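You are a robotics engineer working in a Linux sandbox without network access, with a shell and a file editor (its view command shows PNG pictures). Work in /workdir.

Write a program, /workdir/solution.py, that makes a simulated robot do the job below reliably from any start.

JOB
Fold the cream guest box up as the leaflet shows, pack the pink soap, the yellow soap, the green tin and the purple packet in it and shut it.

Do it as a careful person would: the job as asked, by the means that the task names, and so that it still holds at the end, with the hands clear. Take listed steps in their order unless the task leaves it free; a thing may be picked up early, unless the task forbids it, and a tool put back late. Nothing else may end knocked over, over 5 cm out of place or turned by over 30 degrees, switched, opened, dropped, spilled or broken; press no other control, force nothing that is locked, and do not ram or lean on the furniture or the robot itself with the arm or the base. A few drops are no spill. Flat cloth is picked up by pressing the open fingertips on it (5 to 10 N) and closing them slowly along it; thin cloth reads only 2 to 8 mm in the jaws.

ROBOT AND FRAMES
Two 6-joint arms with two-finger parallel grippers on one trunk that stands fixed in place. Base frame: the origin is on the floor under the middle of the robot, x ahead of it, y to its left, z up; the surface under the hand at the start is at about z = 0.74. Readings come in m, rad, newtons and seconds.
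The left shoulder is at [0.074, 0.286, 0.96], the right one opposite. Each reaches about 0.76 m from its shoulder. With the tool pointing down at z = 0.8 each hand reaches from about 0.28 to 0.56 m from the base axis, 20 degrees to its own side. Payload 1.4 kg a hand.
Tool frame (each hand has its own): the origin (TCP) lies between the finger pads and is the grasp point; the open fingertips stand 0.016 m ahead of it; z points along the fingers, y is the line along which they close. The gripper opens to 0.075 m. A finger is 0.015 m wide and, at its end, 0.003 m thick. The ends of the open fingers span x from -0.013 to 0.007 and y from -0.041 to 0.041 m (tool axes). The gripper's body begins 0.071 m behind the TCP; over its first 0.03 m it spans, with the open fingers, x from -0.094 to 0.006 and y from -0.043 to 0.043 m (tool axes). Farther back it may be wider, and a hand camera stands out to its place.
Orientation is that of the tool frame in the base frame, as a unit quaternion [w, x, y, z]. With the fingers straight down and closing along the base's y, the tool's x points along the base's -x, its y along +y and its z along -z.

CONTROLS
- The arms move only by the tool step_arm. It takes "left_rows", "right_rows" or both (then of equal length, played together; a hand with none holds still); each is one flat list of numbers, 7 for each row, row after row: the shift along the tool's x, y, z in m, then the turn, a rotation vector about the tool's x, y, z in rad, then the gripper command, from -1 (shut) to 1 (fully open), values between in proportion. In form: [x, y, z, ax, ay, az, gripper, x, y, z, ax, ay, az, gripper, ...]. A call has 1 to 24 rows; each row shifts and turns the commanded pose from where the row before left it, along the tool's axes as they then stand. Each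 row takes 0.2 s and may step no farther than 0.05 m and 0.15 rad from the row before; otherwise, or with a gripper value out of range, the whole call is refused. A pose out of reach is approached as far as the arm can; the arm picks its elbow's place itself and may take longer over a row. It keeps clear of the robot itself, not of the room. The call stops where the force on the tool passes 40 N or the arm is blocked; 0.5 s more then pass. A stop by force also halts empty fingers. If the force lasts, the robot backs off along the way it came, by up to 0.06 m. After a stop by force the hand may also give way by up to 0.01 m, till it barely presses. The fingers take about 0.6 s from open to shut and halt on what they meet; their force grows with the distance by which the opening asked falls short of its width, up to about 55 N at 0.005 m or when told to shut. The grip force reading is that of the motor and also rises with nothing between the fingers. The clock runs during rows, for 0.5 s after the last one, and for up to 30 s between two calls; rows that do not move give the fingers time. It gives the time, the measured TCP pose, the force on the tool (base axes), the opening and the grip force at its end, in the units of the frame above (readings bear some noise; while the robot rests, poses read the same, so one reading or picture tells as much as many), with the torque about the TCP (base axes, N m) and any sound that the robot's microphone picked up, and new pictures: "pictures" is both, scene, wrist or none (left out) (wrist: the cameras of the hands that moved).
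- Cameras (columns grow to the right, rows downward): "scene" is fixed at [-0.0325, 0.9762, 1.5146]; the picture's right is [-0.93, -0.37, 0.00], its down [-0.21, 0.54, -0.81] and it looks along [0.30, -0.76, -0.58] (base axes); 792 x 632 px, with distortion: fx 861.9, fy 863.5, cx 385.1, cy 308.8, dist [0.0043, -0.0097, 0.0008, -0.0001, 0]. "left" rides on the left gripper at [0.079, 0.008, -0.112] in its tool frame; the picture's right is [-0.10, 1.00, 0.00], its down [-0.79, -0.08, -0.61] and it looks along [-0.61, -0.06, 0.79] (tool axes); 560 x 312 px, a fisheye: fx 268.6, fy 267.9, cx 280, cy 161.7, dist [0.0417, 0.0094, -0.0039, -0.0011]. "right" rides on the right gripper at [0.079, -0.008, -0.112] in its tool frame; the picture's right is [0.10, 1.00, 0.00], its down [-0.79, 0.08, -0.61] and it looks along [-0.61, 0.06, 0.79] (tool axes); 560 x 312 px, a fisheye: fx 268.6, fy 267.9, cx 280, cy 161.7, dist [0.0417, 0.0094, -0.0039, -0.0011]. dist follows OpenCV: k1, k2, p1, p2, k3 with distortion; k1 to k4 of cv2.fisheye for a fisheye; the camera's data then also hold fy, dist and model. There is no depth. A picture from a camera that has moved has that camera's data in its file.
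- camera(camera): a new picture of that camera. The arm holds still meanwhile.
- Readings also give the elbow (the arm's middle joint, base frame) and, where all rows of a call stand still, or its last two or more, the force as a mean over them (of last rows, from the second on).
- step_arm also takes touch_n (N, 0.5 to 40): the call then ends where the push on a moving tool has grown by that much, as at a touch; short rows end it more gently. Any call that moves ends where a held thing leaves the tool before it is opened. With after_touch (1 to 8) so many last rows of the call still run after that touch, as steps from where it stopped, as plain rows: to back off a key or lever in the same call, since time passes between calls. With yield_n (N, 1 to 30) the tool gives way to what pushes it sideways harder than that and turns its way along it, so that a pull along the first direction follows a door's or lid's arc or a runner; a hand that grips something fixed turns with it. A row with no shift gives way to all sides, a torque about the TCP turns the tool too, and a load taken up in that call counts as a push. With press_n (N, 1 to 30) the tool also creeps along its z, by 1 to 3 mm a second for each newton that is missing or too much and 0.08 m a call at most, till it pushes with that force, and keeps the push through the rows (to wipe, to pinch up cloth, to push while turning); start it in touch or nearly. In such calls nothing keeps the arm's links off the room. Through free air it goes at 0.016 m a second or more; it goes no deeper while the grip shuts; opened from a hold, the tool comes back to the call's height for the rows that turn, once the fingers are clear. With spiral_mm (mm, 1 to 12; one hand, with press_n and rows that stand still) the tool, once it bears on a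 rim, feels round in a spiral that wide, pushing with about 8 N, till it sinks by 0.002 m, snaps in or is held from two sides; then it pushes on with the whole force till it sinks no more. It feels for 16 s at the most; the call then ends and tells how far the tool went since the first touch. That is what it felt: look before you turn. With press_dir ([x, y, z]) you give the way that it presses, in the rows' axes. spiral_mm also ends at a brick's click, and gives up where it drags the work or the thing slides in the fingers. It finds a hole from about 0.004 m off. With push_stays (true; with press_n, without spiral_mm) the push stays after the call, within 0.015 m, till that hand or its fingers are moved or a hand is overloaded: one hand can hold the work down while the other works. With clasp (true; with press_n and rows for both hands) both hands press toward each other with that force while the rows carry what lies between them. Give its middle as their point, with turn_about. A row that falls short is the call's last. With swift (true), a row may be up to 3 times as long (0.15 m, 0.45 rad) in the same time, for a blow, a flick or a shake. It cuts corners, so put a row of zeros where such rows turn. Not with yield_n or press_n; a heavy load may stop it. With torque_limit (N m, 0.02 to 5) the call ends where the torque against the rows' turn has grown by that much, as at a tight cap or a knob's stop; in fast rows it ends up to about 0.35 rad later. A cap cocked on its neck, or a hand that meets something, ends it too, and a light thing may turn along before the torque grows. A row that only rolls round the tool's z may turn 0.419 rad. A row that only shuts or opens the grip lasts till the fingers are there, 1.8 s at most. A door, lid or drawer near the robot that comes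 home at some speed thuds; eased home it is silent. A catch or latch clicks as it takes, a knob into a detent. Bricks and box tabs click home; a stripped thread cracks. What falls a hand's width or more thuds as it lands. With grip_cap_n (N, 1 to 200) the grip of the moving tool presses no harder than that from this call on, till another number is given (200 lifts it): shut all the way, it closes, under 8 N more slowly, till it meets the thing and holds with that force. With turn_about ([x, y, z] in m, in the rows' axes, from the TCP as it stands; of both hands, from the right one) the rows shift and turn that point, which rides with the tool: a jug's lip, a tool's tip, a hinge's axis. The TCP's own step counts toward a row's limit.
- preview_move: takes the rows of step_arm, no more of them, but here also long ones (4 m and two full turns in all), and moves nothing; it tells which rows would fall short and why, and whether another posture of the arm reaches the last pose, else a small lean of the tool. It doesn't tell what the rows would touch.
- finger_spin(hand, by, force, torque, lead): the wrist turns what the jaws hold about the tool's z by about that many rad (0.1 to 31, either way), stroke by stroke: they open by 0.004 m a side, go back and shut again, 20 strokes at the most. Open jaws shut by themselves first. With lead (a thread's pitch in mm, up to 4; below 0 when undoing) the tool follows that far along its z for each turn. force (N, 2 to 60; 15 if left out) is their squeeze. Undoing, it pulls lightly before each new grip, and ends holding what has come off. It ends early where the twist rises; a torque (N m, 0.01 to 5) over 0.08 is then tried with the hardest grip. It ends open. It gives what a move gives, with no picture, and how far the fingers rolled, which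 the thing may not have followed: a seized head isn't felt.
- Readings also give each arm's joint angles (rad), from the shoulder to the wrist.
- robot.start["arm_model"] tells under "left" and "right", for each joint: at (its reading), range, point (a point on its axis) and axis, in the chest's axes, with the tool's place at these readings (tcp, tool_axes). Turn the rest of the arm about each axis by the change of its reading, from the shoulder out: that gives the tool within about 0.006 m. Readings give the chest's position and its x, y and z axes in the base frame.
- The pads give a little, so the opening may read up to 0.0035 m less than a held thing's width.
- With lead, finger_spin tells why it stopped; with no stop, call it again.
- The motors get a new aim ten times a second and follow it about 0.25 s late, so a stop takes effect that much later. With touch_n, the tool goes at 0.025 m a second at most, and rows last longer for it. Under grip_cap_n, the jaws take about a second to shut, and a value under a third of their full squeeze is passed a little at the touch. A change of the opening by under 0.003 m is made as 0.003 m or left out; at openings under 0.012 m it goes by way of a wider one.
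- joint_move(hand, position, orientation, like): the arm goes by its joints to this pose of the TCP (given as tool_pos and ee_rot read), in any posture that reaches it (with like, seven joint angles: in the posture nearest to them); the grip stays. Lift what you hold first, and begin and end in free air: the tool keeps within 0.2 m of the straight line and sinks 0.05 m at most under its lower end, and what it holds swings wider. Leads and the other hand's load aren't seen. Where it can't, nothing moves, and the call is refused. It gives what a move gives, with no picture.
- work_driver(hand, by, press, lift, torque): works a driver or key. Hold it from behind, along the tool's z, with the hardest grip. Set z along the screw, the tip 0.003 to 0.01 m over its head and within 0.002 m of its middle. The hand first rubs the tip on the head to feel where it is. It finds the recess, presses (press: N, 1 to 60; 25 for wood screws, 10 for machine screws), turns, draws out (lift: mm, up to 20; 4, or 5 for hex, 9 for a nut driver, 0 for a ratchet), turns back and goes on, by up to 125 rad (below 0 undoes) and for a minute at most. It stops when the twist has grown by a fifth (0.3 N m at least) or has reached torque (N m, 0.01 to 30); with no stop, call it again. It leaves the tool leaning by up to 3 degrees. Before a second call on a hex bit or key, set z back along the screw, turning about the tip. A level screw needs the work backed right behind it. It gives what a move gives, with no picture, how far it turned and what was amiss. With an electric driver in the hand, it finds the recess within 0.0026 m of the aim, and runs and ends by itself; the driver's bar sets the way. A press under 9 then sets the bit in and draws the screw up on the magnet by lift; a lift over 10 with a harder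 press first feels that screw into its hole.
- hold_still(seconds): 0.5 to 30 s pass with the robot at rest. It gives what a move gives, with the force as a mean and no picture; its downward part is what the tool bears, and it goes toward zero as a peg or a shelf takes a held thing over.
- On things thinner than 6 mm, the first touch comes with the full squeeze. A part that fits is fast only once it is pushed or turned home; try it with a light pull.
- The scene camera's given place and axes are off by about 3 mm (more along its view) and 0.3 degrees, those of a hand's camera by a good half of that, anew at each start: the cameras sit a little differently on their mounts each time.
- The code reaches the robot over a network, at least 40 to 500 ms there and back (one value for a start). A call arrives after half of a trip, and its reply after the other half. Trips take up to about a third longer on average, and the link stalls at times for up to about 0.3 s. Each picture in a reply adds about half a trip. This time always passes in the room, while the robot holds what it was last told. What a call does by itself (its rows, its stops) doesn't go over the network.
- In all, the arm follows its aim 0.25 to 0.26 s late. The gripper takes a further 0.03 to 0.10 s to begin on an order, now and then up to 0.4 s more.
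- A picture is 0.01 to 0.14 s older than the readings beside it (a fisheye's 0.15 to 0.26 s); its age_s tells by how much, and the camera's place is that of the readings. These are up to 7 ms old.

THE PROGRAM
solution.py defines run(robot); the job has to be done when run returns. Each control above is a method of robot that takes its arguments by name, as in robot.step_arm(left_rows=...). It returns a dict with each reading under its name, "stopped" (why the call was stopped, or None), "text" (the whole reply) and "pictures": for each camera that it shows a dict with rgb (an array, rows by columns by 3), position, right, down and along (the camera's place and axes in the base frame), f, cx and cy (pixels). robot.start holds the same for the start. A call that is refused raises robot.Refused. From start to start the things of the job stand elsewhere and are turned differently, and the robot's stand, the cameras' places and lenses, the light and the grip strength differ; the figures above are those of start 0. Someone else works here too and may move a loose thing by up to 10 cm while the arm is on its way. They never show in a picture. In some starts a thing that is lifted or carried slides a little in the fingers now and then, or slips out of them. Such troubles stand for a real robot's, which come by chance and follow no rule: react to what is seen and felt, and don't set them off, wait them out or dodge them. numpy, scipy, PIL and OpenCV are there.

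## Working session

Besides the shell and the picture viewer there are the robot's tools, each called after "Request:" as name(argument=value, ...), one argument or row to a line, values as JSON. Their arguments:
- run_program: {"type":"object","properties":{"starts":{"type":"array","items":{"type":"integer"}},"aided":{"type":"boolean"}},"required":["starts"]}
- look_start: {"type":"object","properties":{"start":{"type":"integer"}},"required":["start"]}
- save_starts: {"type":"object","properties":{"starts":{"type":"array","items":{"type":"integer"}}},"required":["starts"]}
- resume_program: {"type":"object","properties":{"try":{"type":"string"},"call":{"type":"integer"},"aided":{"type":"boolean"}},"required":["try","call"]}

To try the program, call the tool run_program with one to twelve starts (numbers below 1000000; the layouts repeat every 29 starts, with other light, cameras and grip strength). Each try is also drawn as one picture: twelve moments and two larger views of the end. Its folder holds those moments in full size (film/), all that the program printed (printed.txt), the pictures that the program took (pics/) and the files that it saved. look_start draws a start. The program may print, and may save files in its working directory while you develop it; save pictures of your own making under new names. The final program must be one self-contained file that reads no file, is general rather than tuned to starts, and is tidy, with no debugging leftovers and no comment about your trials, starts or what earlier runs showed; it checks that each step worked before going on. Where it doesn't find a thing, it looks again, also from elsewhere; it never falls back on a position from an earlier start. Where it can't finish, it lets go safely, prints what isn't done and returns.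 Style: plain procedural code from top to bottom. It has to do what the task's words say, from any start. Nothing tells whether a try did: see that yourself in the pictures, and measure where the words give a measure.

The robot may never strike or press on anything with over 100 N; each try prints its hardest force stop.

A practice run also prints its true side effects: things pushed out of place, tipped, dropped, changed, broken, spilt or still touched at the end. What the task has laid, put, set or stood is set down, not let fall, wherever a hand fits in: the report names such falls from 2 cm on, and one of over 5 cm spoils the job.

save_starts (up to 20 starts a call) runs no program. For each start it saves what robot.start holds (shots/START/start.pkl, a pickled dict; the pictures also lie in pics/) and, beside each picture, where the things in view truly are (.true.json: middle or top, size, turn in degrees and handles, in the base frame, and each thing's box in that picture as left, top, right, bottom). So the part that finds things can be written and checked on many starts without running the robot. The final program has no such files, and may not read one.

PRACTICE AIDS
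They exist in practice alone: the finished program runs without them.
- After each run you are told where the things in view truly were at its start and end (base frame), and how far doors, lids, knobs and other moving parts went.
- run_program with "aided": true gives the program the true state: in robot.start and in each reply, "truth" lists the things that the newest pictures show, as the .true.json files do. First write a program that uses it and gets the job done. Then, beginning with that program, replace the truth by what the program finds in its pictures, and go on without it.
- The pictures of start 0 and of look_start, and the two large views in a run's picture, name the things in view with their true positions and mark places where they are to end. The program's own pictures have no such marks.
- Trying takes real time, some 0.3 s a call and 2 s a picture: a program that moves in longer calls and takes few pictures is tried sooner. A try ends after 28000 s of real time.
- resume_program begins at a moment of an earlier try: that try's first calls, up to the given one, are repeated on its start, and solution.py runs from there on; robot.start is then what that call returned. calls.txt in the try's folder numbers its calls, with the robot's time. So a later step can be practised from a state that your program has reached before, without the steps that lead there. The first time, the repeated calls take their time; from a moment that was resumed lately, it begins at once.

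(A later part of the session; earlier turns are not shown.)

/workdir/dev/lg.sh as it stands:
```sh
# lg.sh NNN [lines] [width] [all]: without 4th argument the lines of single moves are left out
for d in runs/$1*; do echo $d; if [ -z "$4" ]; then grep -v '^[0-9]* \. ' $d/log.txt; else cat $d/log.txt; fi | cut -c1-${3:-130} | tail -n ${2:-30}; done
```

Request:
run_program(
  starts=[29,31,39,46,48],
  aided=true,
)

```text
start 29: the program ran to its end; ended at 1010 s after 584 calls; force stops 0; side effects: none; picture: runs/062_start29/film.png
truly, at the start (base frame, m): cream guest box middle [0.377, 0.099, 0.741], turned -10.0 degrees; pink soap middle [0.31, -0.202, 0.756], turned -114.0 degrees; cream guest box inside top [0.377, 0.101, 0.743], turned -10.0 degrees; yellow soap middle [0.277, -0.279, 0.756], turned -114.0 degrees; green tin middle [0.38, -0.232, 0.755], turned -114.0 degrees; purple packet middle [0.346, -0.309, 0.756], turned -114.0 degrees; cream guest box left front ear middle [0.257, 0.032, 0.741], turned to -0.0 degrees (shut 90.0, open 0.0); cream guest box wall top middle [0.358, -0.008, 0.741], turned to -0.0 degrees (shut 90.0, open 0.0); cream guest box inner wall middle [0.354, -0.03, 0.741], turned to 0.0 degrees (shut 90.0, open 0.0); cream guest box front wall middle [0.362, 0.014, 0.741], turned to -0.0 degrees (shut 90.0, open 0.0); cherry wood tray middle [0.328, -0.256, 0.746], turned -114.0 degrees; cream guest box left side middle [0.272, 0.118, 0.741], turned to 0.0 degrees (shut 90.0, open 0.0); cream guest box right front ear middle [0.466, -0.005, 0.741], turned to -0.0 degrees (shut 90.0, open 0.0); cream guest box left back ear middle [0.287, 0.202, 0.741], turned to 0.0 degrees (shut 90.0, open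 0.0); cream guest box back wall middle [0.392, 0.184, 0.741], turned to -0.0 degrees (shut 90.0, open 0.0); cream guest box right side middle [0.481, 0.081, 0.741], turned to 0.0 degrees (shut 90.0, open 0.0)
truly, at the end (base frame, m): cream guest box middle [0.37, 0.08, 0.741], turned -6.0 degrees; pink soap middle [0.328, 0.122, 0.754], turned -80.0 degrees; cream guest box inside top [0.371, 0.082, 0.743], turned -6.0 degrees; yellow soap middle [0.277, -0.279, 0.756], turned -114.0 degrees; green tin middle [0.38, -0.232, 0.755], turned -114.0 degrees; purple packet middle [0.346, -0.309, 0.756], turned -114.0 degrees; cherry wood tray middle [0.328, -0.256, 0.746], turned -114.0 degrees; cream guest box lid flap middle [0.387, 0.242, 0.882], turned to 53.9 degrees (shut 90.0, open 0.0); cream guest box left lid wing middle [0.298, 0.209, 0.828], turned to 78.7 degrees (shut 90.0, open 0.0); cream guest box lid middle [0.384, 0.211, 0.818], turned to 10.4 degrees (shut 90.0, open 0.0); cream guest box wall top middle [0.364, 0.017, 0.781], turned to 89.7 degrees (shut 90.0, open 0.0); cream guest box right lid wing middle [0.464, 0.192, 0.829], turned to 89.7 degrees (shut 90.0, open 0.0); cream guest box front wall middle [0.364, 0.013, 0.761], turned to 89.2 degrees (shut 90.0, open 0.0); cream guest box inner wall middle [0.364, 0.021, 0.761], turned to 89.2 degrees (shut 90.0, open 0.0); cream guest box left back ear middle [0.313, 0.15, 0.761], turned to 87.4 degrees (shut 90.0, open 0.0); cream guest box back wall middle [0.379, 0.16, 0.755], turned to 43.4 degrees (shut 90.0, open 0.0)
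truly, parts that move: cream guest box left front ear turns from 90 (shut) to 0 (open) degrees: -0 at the start, -6.7 to 145.9 on the way, 89.5 at the end; cream guest box wall top turns from 90 (shut) to 0 (open) degrees: -0 at the start, -0.2 to 96.1 on the way, 89.7 at the end; cream guest box inner wall turns from 90 (shut) to 0 (open) degrees: 0 at the start, -3.3 to 108.6 on the way, 89.2 at the end; cream guest box front wall turns from 90 (shut) to 0 (open) degrees: -0 at the start, -10 to 90.3 on the way, 89.2 at the end; cream guest box left side turns from 90 (shut) to 0 (open) degrees: 0 at the start, 0 to 139.3 on the way, 89 at the end; cream guest box right front ear turns from 90 (shut) to 0 (open) degrees: -0 at the start, -16.7 to 137.7 on the way, 89.5 at the end; cream guest box left back ear turns from 90 (shut) to 0 (open) degrees: 0 at the start, -6.9 to 147 on the way, 87.4 at the end; cream guest box back wall turns from 90 (shut) to 0 (open) degrees: -0 at the start, -0.5 to 90.6 on the way, 43.4 at the end

start 31: the program ran to its end; ended at 646 s after 294 calls; force stops 0; side effects: none; picture: runs/062_start31/film.png
truly, at the start (base frame, m): cream guest box middle [0.524, 0.194, 0.741], turned -13.0 degrees; pink soap middle [0.401, -0.181, 0.756], turned -3.0 degrees; cream guest box inside top [0.525, 0.195, 0.743], turned -13.0 degrees; yellow soap middle [0.485, -0.185, 0.756], turned -3.0 degrees; green tin middle [0.404, -0.106, 0.755], turned -3.0 degrees; purple packet middle [0.488, -0.109, 0.756], turned -3.0 degrees; cream guest box left front ear middle [0.402, 0.131, 0.741], turned to -0.0 degrees (shut 90.0, open 0.0); muddy handkerchief middle [0.147, -0.582, 0.761], its own corners [[0.267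, -0.502, 0.761], [0.074, -0.462, 0.761], [0.033, -0.657, 0.761], [0.226, -0.697, 0.761]], 100% lying open; cream guest box left side middle [0.421, 0.217, 0.741], turned to 0.0 degrees (shut 90.0, open 0.0); damp guest towel middle [0.502, -0.622, 0.775], its own corners [[0.593, -0.591, 0.763], [0.494, -0.536, 0.763], [0.344, -0.714, 0.763], [0.599, -0.728, 0.764]], 49% lying open; cream guest box inner wall middle [0.496, 0.065, 0.741], turned to 0.0 degrees (shut 90.0, open 0.0); cream guest box wall top middle [0.501, 0.087, 0.741], turned to -0.0 degrees (shut 90.0, open 0.0); cream guest box front wall middle [0.506, 0.109, 0.741], turned to -0.0 degrees (shut 90.0, open 0.0); cream guest box left back ear middle [0.44, 0.3, 0.741], turned to 0.0 degrees (shut 90.0, open 0.0); cherry wood tray middle [0.444, -0.145, 0.746], turned -3.0 degrees; cream guest box back wall middle [0.543, 0.278, 0.741], turned to -0.0 degrees (shut 90.0, open 0.0)
truly, at the end (base frame, m): cream guest box middle [0.494, 0.184, 0.742], turned -78.0 degrees; pink soap middle [0.401, -0.181, 0.756], turned -3.0 degrees; cream guest box inside top [0.496, 0.184, 0.743], turned -78.0 degrees; yellow soap middle [0.485, -0.185, 0.756], turned -3.0 degrees; green tin middle [0.404, -0.106, 0.755], turned -3.0 degrees; purple packet middle [0.488, -0.109, 0.756], turned -3.0 degrees; cream guest box left front ear middle [0.388, 0.259, 0.758], turned to -0.0 degrees (shut 90.0, open 0.0); cherry wood tray middle [0.444, -0.145, 0.746], turned -3.0 degrees; cream guest box left side middle [0.473, 0.278, 0.759], turned to 61.2 degrees (shut 90.0, open 0.0); cream guest box inner wall middle [0.365, 0.156, 0.743], turned to -0.0 degrees (shut 90.0, open 0.0); cream guest box wall top middle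 [0.387, 0.16, 0.742], turned to 0.2 degrees (shut 90.0, open 0.0); cream guest box left back ear middle [0.557, 0.296, 0.758], turned to 0.0 degrees (shut 90.0, open 0.0); cream guest box front wall middle [0.41, 0.165, 0.742], turned to 0.9 degrees (shut 90.0, open 0.0); cream guest box right front ear middle [0.44, 0.106, 0.762], turned to 74.5 degrees (shut 90.0, open 0.0); muddy handkerchief middle [0.147, -0.582, 0.761], its own corners [[0.267, -0.502, 0.761], [0.074, -0.462, 0.761], [0.033, -0.657, 0.761], [0.226, -0.697, 0.761]], 100% lying open; cream guest box back wall middle [0.578, 0.202, 0.742], turned to -0.1 degrees (shut 90.0, open 0.0)
truly, parts that move: cream guest box left front ear turns from 90 (shut) to 0 (open) degrees: -0 at the start, -0 to -0 on the way, -0 at the end; cream guest box left side turns from 90 (shut) to 0 (open) degrees: 0 at the start, 0 to 115.8 on the way, 61.2 at the end; cream guest box inner wall turns from 90 (shut) to 0 (open) degrees: 0 at the start, -0.6 to 2.4 on the way, -0 at the end; cream guest box wall top turns from 90 (shut) to 0 (open) degrees: -0 at the start, -1.5 to 0.8 on the way, 0.2 at the end; cream guest box front wall turns from 90 (shut) to 0 (open) degrees: -0 at the start, -10.6 to 1.2 on the way, 0.9 at the end; cream guest box left back ear turns from 90 (shut) to 0 (open) degrees: 0 at the start, 0 to 0 on the way, 0 at the end; cream guest box back wall turns from 90 (shut) to 0 (open) degrees: -0 at the start, -0.6 to 4.3 on the way, -0.1 at the end; cream guest box left lid wing turns from 90 (shut) to 0 (open) degrees: 0 at the start, 0 to 0 on the way, 0 at the end

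start 39: the program ran to its end; ended at 783 s after 355 calls; force stops 1, the hardest at 72 N; side effects: none; picture: runs/062_start39/film.png
truly, at the start (base frame, m): cream guest box middle [0.47, 0.163, 0.741], turned -173.0 degrees; pink soap middle [0.329, -0.213, 0.756], turned -16.0 degrees; cream guest box inside top [0.47, 0.161, 0.743], turned -173.0 degrees; yellow soap middle [0.409, -0.237, 0.756], turned -16.0 degrees; green tin middle [0.35, -0.14, 0.755], turned -16.0 degrees; purple packet middle [0.43, -0.164, 0.756], turned -16.0 degrees; cherry wood tray middle [0.38, -0.189, 0.746], turned -16.0 degrees; cream guest box right side middle [0.364, 0.15, 0.741], turned to 0.0 degrees (shut 90.0, open 0.0); cream guest box right back ear middle [0.375, 0.065, 0.741], turned to 0.0 degrees (shut 90.0, open 0.0); cream guest box right front ear middle [0.354, 0.237, 0.741], turned to -0.0 degrees (shut 90.0, open 0.0); cream guest box right lid wing middle [0.395, -0.018, 0.741], turned to 0.0 degrees (shut 90.0, open 0.0); cream guest box back wall middle [0.48, 0.077, 0.741], turned to -0.0 degrees (shut 90.0, open 0.0); cream guest box lid flap middle [0.499, -0.079, 0.741], turned to 0.0 degrees (shut 90.0, open 0.0); cream guest box front wall middle [0.459, 0.248, 0.741], turned to -0.0 degrees (shut 90.0, open 0.0); cream guest box lid middle [0.49, -0.003, 0.741], turned to 0.0 degrees (shut 90.0, open 0.0); cream guest box wall top middle [0.456, 0.271, 0.741], turned to -0.0 degrees (shut 90.0, open 0.0)
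truly, at the end (base frame, m): cream guest box middle [0.362, 0.156, 0.742], turned 0.0 degrees; pink soap middle [0.329, -0.213, 0.756], turned -16.0 degrees; cream guest box inside top [0.362, 0.158, 0.743], turned 0.0 degrees; yellow soap middle [0.409, -0.237, 0.756], turned -16.0 degrees; green tin middle [0.35, -0.14, 0.755], turned -16.0 degrees; purple packet middle [0.43, -0.164, 0.756], turned -16.0 degrees; cream guest box lid flap middle [0.363, 0.4, 0.742], turned to 0.0 degrees (shut 90.0, open 0.0); cherry wood tray middle [0.38, -0.189, 0.746], turned -16.0 degrees; cream guest box left lid wing middle [0.266, 0.326, 0.742], turned to 0.6 degrees (shut 90.0, open 0.0); cream guest box lid middle [0.362, 0.323, 0.742], turned to -0.0 degrees (shut 90.0, open 0.0); cream guest box left back ear middle [0.296, 0.221, 0.763], turned to 86.8 degrees (shut 90.0, open 0.0); cream guest box right lid wing middle [0.459, 0.325, 0.742], turned to 0.1 degrees (shut 90.0, open 0.0); cream guest box back wall middle [0.362, 0.242, 0.742], turned to 0.0 degrees (shut 90.0, open 0.0); cream guest box right back ear middle [0.427, 0.221, 0.762], turned to 84.2 degrees (shut 90.0, open 0.0); cream guest box left side middle [0.273, 0.157, 0.761], turned to 84.0 degrees (shut 90.0, open 0.0); cream guest box wall top middle [0.361, 0.065, 0.776], turned to 38.5 degrees (shut 90.0, open 0.0)
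truly, parts that move: cream guest box right side turns from 90 (shut) to 0 (open) degrees: 0 at the start, 0 to 146.3 on the way, 87.4 at the end; cream guest box right back ear turns from 90 (shut) to 0 (open) degrees: 0 at the start, -23.9 to 141.8 on the way, 84.2 at the end; cream guest box right front ear turns from 90 (shut) to 0 (open) degrees: -0 at the start, -23.4 to 141.8 on the way, 84.8 at the end; cream guest box right lid wing turns from 90 (shut) to 0 (open) degrees: 0 at the start, 0 to 0.2 on the way, 0.1 at the end; cream guest box back wall turns from 90 (shut) to 0 (open) degrees: -0 at the start, -0.2 to 9.3 on the way, 0 at the end; cream guest box lid flap turns from 90 (shut) to 0 (open) degrees: 0 at the start, 0 to 0 on the way, 0 at the end; cream guest box front wall turns from 90 (shut) to 0 (open) degrees: -0 at the start, -1.9 to 90.4 on the way, 51.6 at the end; cream guest box lid turns from 90 (shut) to 0 (open) degrees: 0 at the start, 0 to 0.1 on the way, -0 at the end

start 46: the program ran to its end; ended at 830 s after 480 calls; force stops 0; side effects: none; picture: runs/062_start46/film.png
truly, at the start (base frame, m): cream guest box middle [0.329, 0.206, 0.741], turned -15.0 degrees; pink soap middle [0.459, -0.147, 0.756], turned 139.0 degrees; cream guest box inside top [0.33, 0.208, 0.743], turned -15.0 degrees; yellow soap middle [0.395, -0.092, 0.756], turned 139.0 degrees; green tin middle [0.409, -0.204, 0.755], turned 139.0 degrees; purple packet middle [0.345, -0.15, 0.756], turned 139.0 degrees; cream guest box front wall middle [0.308, 0.123, 0.741], turned to -0.0 degrees (shut 90.0, open 0.0); cream guest box right side middle [0.432, 0.18, 0.741], turned to 0.0 degrees (shut 90.0, open 0.0);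 cream guest box back wall middle [0.351, 0.29, 0.741], turned to -0.0 degrees (shut 90.0, open 0.0); cream guest box wall top middle [0.302, 0.101, 0.741], turned to -0.0 degrees (shut 90.0, open 0.0); cream guest box right front ear middle [0.41, 0.095, 0.741], turned to -0.0 degrees (shut 90.0, open 0.0); cream guest box left side middle [0.227, 0.233, 0.741], turned to 0.0 degrees (shut 90.0, open 0.0); cream guest box inner wall middle [0.296, 0.079, 0.741], turned to 0.0 degrees (shut 90.0, open 0.0); cream guest box right back ear middle [0.453, 0.262, 0.741], turned to 0.0 degrees (shut 90.0, open 0.0); cream guest box left front ear middle [0.205, 0.148, 0.741], turned to -0.0 degrees (shut 90.0, open 0.0); cream guest box left back ear middle [0.248, 0.316, 0.741], turned to 0.0 degrees (shut 90.0, open 0.0)
truly, at the end (base frame, m): cream guest box middle [0.374, 0.19, 0.742], turned 0.0 degrees; pink soap middle [0.459, -0.147, 0.756], turned 139.0 degrees; cream guest box inside top [0.374, 0.192, 0.743], turned 0.0 degrees; yellow soap middle [0.395, -0.092, 0.756], turned 139.0 degrees; green tin middle [0.409, -0.204, 0.755], turned 139.0 degrees; purple packet middle [0.345, -0.15, 0.756], turned 139.0 degrees; cream guest box lid flap middle [0.372, 0.434, 0.742], turned to 0.0 degrees (shut 90.0, open 0.0); cream guest box left lid wing middle [0.276, 0.359, 0.742], turned to 0.3 degrees (shut 90.0, open 0.0); cream guest box lid middle [0.373, 0.357, 0.742], turned to 0.1 degrees (shut 90.0, open 0.0); cherry wood tray middle [0.402, -0.148, 0.746], turned 139.0 degrees; cream guest box left back ear middle [0.309, 0.254, 0.761], turned to 86.1 degrees (shut 90.0, open 0.0); cream guest box back wall middle [0.373, 0.276, 0.742], turned to -0.0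 degrees (shut 90.0, open 0.0); cream guest box right lid wing middle [0.469, 0.361, 0.742], turned to 0.4 degrees (shut 90.0, open 0.0); cream guest box right back ear middle [0.438, 0.255, 0.761], turned to 86.6 degrees (shut 90.0, open 0.0); cream guest box left side middle [0.287, 0.189, 0.761], turned to 89.1 degrees (shut 90.0, open 0.0); cream guest box right side middle [0.461, 0.191, 0.761], turned to 89.1 degrees (shut 90.0, open 0.0)
truly, parts that move: cream guest box front wall turns from 90 (shut) to 0 (open) degrees: -0 at the start, -2.4 to 90.8 on the way, 89.2 at the end; cream guest box right side turns from 90 (shut) to 0 (open) degrees: 0 at the start, 0 to 142.9 on the way, 89.1 at the end; cream guest box back wall turns from 90 (shut) to 0 (open) degrees: -0 at the start, -1.1 to 0.6 on the way, -0 at the end; cream guest box wall top turns from 90 (shut) to 0 (open) degrees: -0 at the start, -0.1 to 97.2 on the way, 90.3 at the end; cream guest box right front ear turns from 90 (shut) to 0 (open) degrees: -0 at the start, -14.3 to 146.9 on the way, 89.5 at the end; cream guest box left side turns from 90 (shut) to 0 (open) degrees: 0 at the start, 0 to 136.6 on the way, 89.1 at the end; cream guest box inner wall turns from 90 (shut) to 0 (open) degrees: 0 at the start, -0.1 to 103.7 on the way, 88.6 at the end; cream guest box right back ear turns from 90 (shut) to 0 (open) degrees: 0 at the start, -14.6 to 146.6 on the way, 86.6 at the end

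start 48: the program ran to its end; ended at 791 s after 451 calls; force stops 1, the hardest at 43 N; side effects: guest box inner is still touched; picture: runs/062_start48/film.png
truly, at the start (base frame, m): cream guest box middle [0.505, 0.178, 0.741], turned -4.0 degrees; pink soap middle [0.417, -0.152, 0.756], turned 69.0 degrees; cream guest box inside top [0.505, 0.179, 0.743], turned -4.0 degrees; yellow soap middle [0.446, -0.073, 0.756], turned 69.0 degrees; green tin middle [0.346, -0.125, 0.755], turned 69.0 degrees; purple packet middle [0.375, -0.046, 0.756], turned 69.0 degrees; cherry wood tray middle [0.396, -0.099, 0.746], turned 69.0 degrees; cream guest box left front ear middle [0.393, 0.098, 0.741], turned to -0.0 degrees (shut 90.0, open 0.0); cream guest box left side middle [0.399, 0.185, 0.741], turned to 0.0 degrees (shut 90.0, open 0.0); cream guest box left back ear middle [0.405, 0.27, 0.741], turned to 0.0 degrees (shut 90.0, open 0.0); cream guest box front wall middle [0.499, 0.092, 0.741], turned to -0.0 degrees (shut 90.0, open 0.0); cream guest box wall top middle [0.497, 0.069, 0.741], turned to -0.0 degrees (shut 90.0, open 0.0); cream guest box inner wall middle [0.495, 0.046, 0.741], turned to 0.0 degrees (shut 90.0, open 0.0); cream guest box back wall middle [0.511, 0.264, 0.741], turned to -0.0 degrees (shut 90.0, open 0.0); cream guest box left lid wing middle [0.42, 0.354, 0.741], turned to 0.0 degrees (shut 90.0, open 0.0); cream guest box lid middle [0.516, 0.345, 0.741], turned to 0.0 degrees (shut 90.0, open 0.0)
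truly, at the end (base frame, m): cream guest box middle [0.387, 0.277, 0.742], turned -22.0 degrees; pink soap middle [0.417, -0.152, 0.756], turned 69.0 degrees; cream guest box inside top [0.388, 0.278, 0.743], turned -22.0 degrees; yellow soap middle [0.446, -0.073, 0.756], turned 69.0 degrees; green tin middle [0.346, -0.125, 0.755], turned 69.0 degrees; purple packet middle [0.375, -0.046, 0.756], turned 69.0 degrees; cream guest box inner wall middle [0.351, 0.189, 0.789], turned to 63.8 degrees (shut 90.0, open 0.0); cream guest box wall top middle [0.349, 0.185, 0.769], turned to 7.0 degrees (shut 90.0, open 0.0); cream guest box front wall middle [0.356, 0.201, 0.754], turned to 39.2 degrees (shut 90.0, open 0.0); cream guest box left front ear middle [0.302, 0.24, 0.763], turned to 84.0 degrees (shut 90.0, open 0.0); cream guest box right front ear middle [0.421, 0.19, 0.763], turned to 79.4 degrees (shut 90.0, open 0.0); cream guest box right side middle [0.469, 0.243, 0.761], turned to 84.8 degrees (shut 90.0, open 0.0); cream guest box left side middle [0.305, 0.31, 0.761], turned to 84.4 degrees (shut 90.0, open 0.0); cream guest box left back ear middle [0.35, 0.361, 0.763], turned to 86.9 degrees (shut 90.0, open 0.0); cream guest box right back ear middle [0.473, 0.313, 0.763], turned to 82.6 degrees (shut 90.0, open 0.0); cream guest box back wall middle [0.42, 0.357, 0.742], turned to -0.2 degrees (shut 90.0, open 0.0)
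truly, parts that move: cream guest box left front ear turns from 90 (shut) to 0 (open) degrees: -0 at the start, -10.7 to 146.7 on the way, 84 at the end; cream guest box left side turns from 90 (shut) to 0 (open) degrees: 0 at the start, 0 to 141.2 on the way, 84.4 at the end; cream guest box left back ear turns from 90 (shut) to 0 (open) degrees: 0 at the start, -11 to 146.7 on the way, 86.9 at the end; cream guest box front wall turns from 90 (shut) to 0 (open) degrees: -0 at the start, -10.6 to 88.6 on the way, 39.2 at the end; cream guest box wall top turns from 90 (shut) to 0 (open) degrees: -0 at the start, -17.9 to 92.4 on the way, 7 at the end; cream guest box inner wall turns from 90 (shut) to 0 (open) degrees: 0 at the start, -2.5 to 139.9 on the way, 63.8 at the end; cream guest box back wall turns from 90 (shut) to 0 (open) degrees: -0 at the start, -0.7 to 3 on the way, -0.2 at the end; cream guest box left lid wing turns from 90 (shut) to 0 (open) degrees: 0 at the start, 0 to 0.1 on the way, 0.1 at the end
```

```bash
cd /workdir
sh dev/lg.sh 062_start29 42 125
```

```text
runs/062_start29
550 LOOK24 369,143,-3 e0.0,-0.5,-0.4 585/796  FW=-2(0) IW=4(1)
570 LOOK25 368,142,-3 e0.9,0.6,-0.4 580/857  FW=35(35) WT=33(39) IW=10(2)
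595 LOOK26 366,141,-3 e2.4,1.4,-0.1 467/765  LS=82(88) RS=84(89) rfe=82(90) FW=97(89) WT=53(76) IW=42(102)
595    !! ['heard: click, click']
616 LOOK27 369,141,-3 e-0.3,1.2,-0.2 471/741  LS=82(89) FW=99(89) WT=82(90) IW=102(89)
626 MARK fold_lid call 370
629 LOOK28 367,142,-3 e1.8,-0.1,-0.4 578/818  FW=102(89) WT=81(90) IW=100(89)
639 LOOK29 367,143,-3 e1.9,-0.3,-0.2 368/528  FW=100(89) WT=82(90) IW=101(89) lw=2(0)
657 LOOK30 367,142,-3 e1.9,0.4,-0.2 400/536  FW=98(89) WT=82(90) IW=101(88) lw=23(19)
657    !! ["left hand OOR: row 4 (row 4: the arm would meet the robot's body; short by 0.004 m and 0.052 rad)"]
674 LOOK31 368,143,-4 e1.9,-0.3,0.4 380/532  FW=97(89) WT=83(91) IW=101(88) lw=56(56)
678 LOOK32 368,143,-4 e2.1,-0.6,0.4 354/527  lfe=95(90) FW=97(89) WT=83(91) IW=101(88) lw=57(56)
708 LOOK33 368,143,-4 e2.0,-0.9,-0.5 390/557  lfe=97(90) FW=97(89) WT=83(91) IW=101(88) lw=84(79)
713 LOOK34 368,143,-4 e1.4,-0.5,-0.4 493/704  lfe=97(90) FW=97(89) WT=84(91) IW=100(88) rw=1(0)
731 LOOK35 368,145,-4 e1.9,-2.4,-0.7 483/728  lfe=99(90) FW=98(89) WT=82(91) IW=99(88) rw=18(19)
747 LOOK36 368,144,-4 e1.7,-0.3,0.4 504/742  lfe=100(90) FW=100(89) WT=83(91) IW=99(88) rw=53(55)
752 LOOK37 368,144,-4 e1.7,-0.2,0.4 508/746  lfe=100(90) FW=100(89) WT=84(91) IW=99(88) rw=53(55)
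782 LOOK38 368,144,-4 e1.9,-0.4,-0.3 475/744  lfe=99(90) FW=101(89) WT=85(91) IW=99(88) rw=67(71)
810 LOOK39 370,144,-4 e-0.6,-0.9,-0.6 526/782  lfe=100(90) FW=101(89) WT=84(91) IW=98(88) rw=103(103)
816 LOOK40 370,145,-4 e-0.1,-1.4,-0.4 475/772  lfe=99(90) rfe=81(90) FW=102(89) WT=84(91) IW=98(88) fl=-2(0)
834 LOOK41 370,143,-4 e-0.4,0.1,-0.5 475/791  lfe=100(90) rfe=81(90) FW=102(89) WT=83(91) IW=97(88) fl=15(19)
851 LOOK42 370,145,-4 e-0.5,-1.6,-0.5 446/789 446/789  lfe=102(90) rfe=81(90) FW=101(89) WT=83(91) IW=97(88) fl=54(54)
875 LOOK43 367,144,-4 e2.3,-0.7,-0.2 551/899  lfe=104(90) FW=101(89) WT=83(89) IW=97(90) BW=16(18) LID=11(8)
907 LOOK44 369,142,-4 e1.0,0.8,-0.0 418/628  lfe=102(90) lbe=94(88) FW=99(89) IW=98(90) BW=46(48) LID=14(12)
907 MARK pack_things call 526
935 LOOK45 370,77,-5 e1.1,-1.9,-0.8 326/643 325/645  lfe=98(90) FW=99(89) IW=98(89)
935 FIND1 pink -30,-290 e-2,2,16 yaw0(-114) tilt0
948 FIND2 pink -32,-292 e-1,4,16 yaw0(-114) tilt0
950 FIND3 pink -29,-289 e-4,1,16 yaw0(-114) tilt0
962 LOOK46 370,75,-6 e1.6,-0.1,-0.5 284/537 288/537  lfe=100(90) FW=101(89) IW=98(89) LID=16(10)
981 FIND4 pink -44,34 e-0,4,14 yaw0(-80) tilt0
983 FIND5 pink -45,34 e1,4,14 yaw0(-80) tilt0
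983 FIND6 yell None 
987 FIND7 yell None 
990 FIND8 yell None 
993 FIND9 yell None 
995 FIND10 yell None 
998 FIND11 yell None 
1000 FIND12 yell None 
1002 FIND13 yell None 
1002 PRINT not done: packing it, shutting it (the yellow soap was not found)
1010 END cpu 153 
```

```bash
cd /workdir && sed -n '/MARK fold_sides/,$p' runs/062_start31/log.txt | cut -c1-105 | awk '$1>290 && $1<480'; echo ...; tail -4 runs/062_start31/log.txt | cut -c1-150
```

```text
296 . scoop l:-120.9,0.7,25.0 F-2,0,1 g26.3/0 box1,3,1 
298 . scoop l:-108.5,-0.7,16.6 F-1,-0,1 g26.3/0 box1,3,1 
301 . scoop l:-95.8,-0.1,24.2 F0,0,-1 g2.4/24 box-0,3,1 LS=72 FW=-2
302 . grip_upri l:-90.3,0.7,25.8 F-3,1,-1 g2.4/24 box1,3,0 LS=90
305 . overbend l:-79.9,2.0,21.5 F-3,2,2 g2.4/24 box3,4,0 LS=116 FW=0
308 . overbend l:-83.7,3.6,2.9 F-4,1,7 g25.2/1 box7,6,-2 LS=77
326 . overbend l:-97.0,-2.2,63.1 F2,-2,-1 g25.0/0 box11,7,-3 LS=62
329 LOOK10 396,146,-4 e0.5,0.7,1.2 239/311  LS=84(62)
335 . unpin r:64.2,-132.8,6.4 F-0,-1,5 g14.1/0  
339 . unpin r:63.2,-136.3,14.8 F1,1,-1 g15.9/0  
349 LOOK11 390,146,-4 e6.0,1.5,1.5 277/453  RS=6(1)
354 . pinch_up l:76.7,-1.0,11.7 F-5,2,2 g53.9/0 box6,1,2 
358 . pinch_up l:81.2,-2.0,7.2 F0,1,28 g44.5/1 box4,2,1 
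360 . pinch_up l:80.6,-1.8,6.2 F3,-1,27 g44.1/21 box4,2,1 
363 . pinch_up l:79.4,1.1,3.5 F2,-1,24 g40.9/4 box4,2,1 RS=43
364 . pinch_up l:80.5,0.4,5.5 F-0,0,26 g42.3/12 box4,2,1 RS=20
367 . pinch_up l:80.1,0.6,29.0 F-1,0,-2 g52.2/0 box4,2,1 RS=18
370 LOOK12 392,146,-3 e2.1,2.3,0.2 410/487  RS=16(18)
376 . scoop l:131.3,-1.0,10.3 F-5,3,2 g33.2/0 box2,2,0 RS=15
378 . scoop l:128.7,-0.0,7.4 F3,0,1 g33.2/0 box1,2,0 RS=12
380 . scoop l:88.0,0.5,31.2 F2,-0,-1 g0.0/39 box-7,-0,1 RS=13
380 PRINT turn_up was stopped: the right side is not between the fingers
383 . let_go l:89.2,-0.8,80.6 F-0,0,-0 g14.0/0 box-7,-0,1 
385 LOOK13 383,145,-3 e2.0,0.6,0.9 402/492  RS=12(13)
391 . pinch_up l:76.1,-0.5,11.1 F-1,1,1 g54.0/0 box2,1,1 
395 . pinch_up l:78.3,-0.8,6.2 F1,-0,28 g43.9/0  
396 . pinch_up l:78.7,-1.1,6.0 F1,-1,27 g42.7/14 box2,1,1 RS=15
399 . pinch_up l:76.3,1.6,3.5 F2,-1,27 g39.4/0 box2,1,1 RS=57
400 . pinch_up l:77.5,0.9,5.1 F-1,0,26 g41.7/10 box2,1,1 RS=34
403 . pinch_up l:81.6,-0.6,27.6 F-0,0,-2 g51.7/0 box2,1,1 RS=26
406 LOOK14 383,145,-3 e2.0,1.2,0.9 404/479  RS=25(26)
412 . scoop l:130.1,-0.1,10.5 F2,-1,-0 g42.7/0 box2,1,1 
414 . scoop l:120.6,0.3,2.6 F2,-1,-0 g42.6/0  
417 . scoop l:88.9,1.6,25.6 F2,-0,-0 g5.1/8 box-5,3,-0 RS=76
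419 . turn_up l:78.8,1.1,27.3 F-1,-1,3 g5.2/8 box-6,3,-0 RS=99
422 . turn_up l:113.4,0.9,55.6 F-0,-0,-1 g35.6/0 box-6,2,-0 RS=50
424 LOOK15 375,146,-4 e2.7,1.2,0.9 349/481  RS=48(50)
434 . pin r:-31.6,-139.8,10.3 F-1,-0,1 g0.0/41 box3,1,1 
436 . pin r:-30.8,-136.7,2.4 F-0,1,14 g0.0/41 box3,2,1 
438 LOOK16 376,147,-4 e1.5,0.4,0.8 344/438  RS=49(50)
444 . scoop l:120.0,0.4,24.1 F1,-0,0 g28.9/0  
446 . scoop l:111.4,0.9,14.4 F2,-1,-1 g28.9/0  
449 . scoop l:89.4,0.3,22.5 F1,-1,-2 g2.7/12 box2,0,1 RS=86
450 . grip_upri l:89.0,0.1,23.6 F6,-2,-1 g2.7/12 box2,0,1 RS=89
453 . overbend l:79.8,0.3,21.3 F3,-1,2 g2.7/12 box2,0,1 RS=115
456 . overbend l:80.7,-1.5,4.7 F8,1,10 g22.6/2 box-4,1,3 RS=77
474 . overbend l:96.3,1.2,60.1 F0,0,-1 g22.3/0 box-10,2,5 RS=61
476 LOOK17 364,150,0 e2.2,0.1,0.6 313/426  RS=59(61)
...
629 LOOK22 492,184,-77 e-2.7,1.0,-0.0 440/570  rfe=73(74)
629 PRINT not done: folding the box, packing it, shutting it (the right front ear does not stay in)
641 . let_go r:164.9,-211.4,37.5 F-1,-0,-1 g14.0/0 box-3,1,-0 
646 END cpu 101 
```

```bash
cd /workdir && export OMP_NUM_THREADS=1 OPENBLAS_NUM_THREADS=1 && cat dev/sl.py; python3 dev/sl.py 062_start31:10 062_start29:33 062_start29:26
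```

```text
"""show looks: python3 dev/sl.py run_start:n ..."""
exec(open('/workdir/dev/load.py').read())
ims=[]
for a in sys.argv[1:]:
    r,n=a.split(':'); d=pickle.load(open(f'/workdir/runs/{r}/look{int(n):02d}.pkl','rb'))
    ims+=[draw(dict(v,edges=edge_maps(v['rgb'])),*d['after']) for v in d['views']]
sheet(ims,3,560)
```

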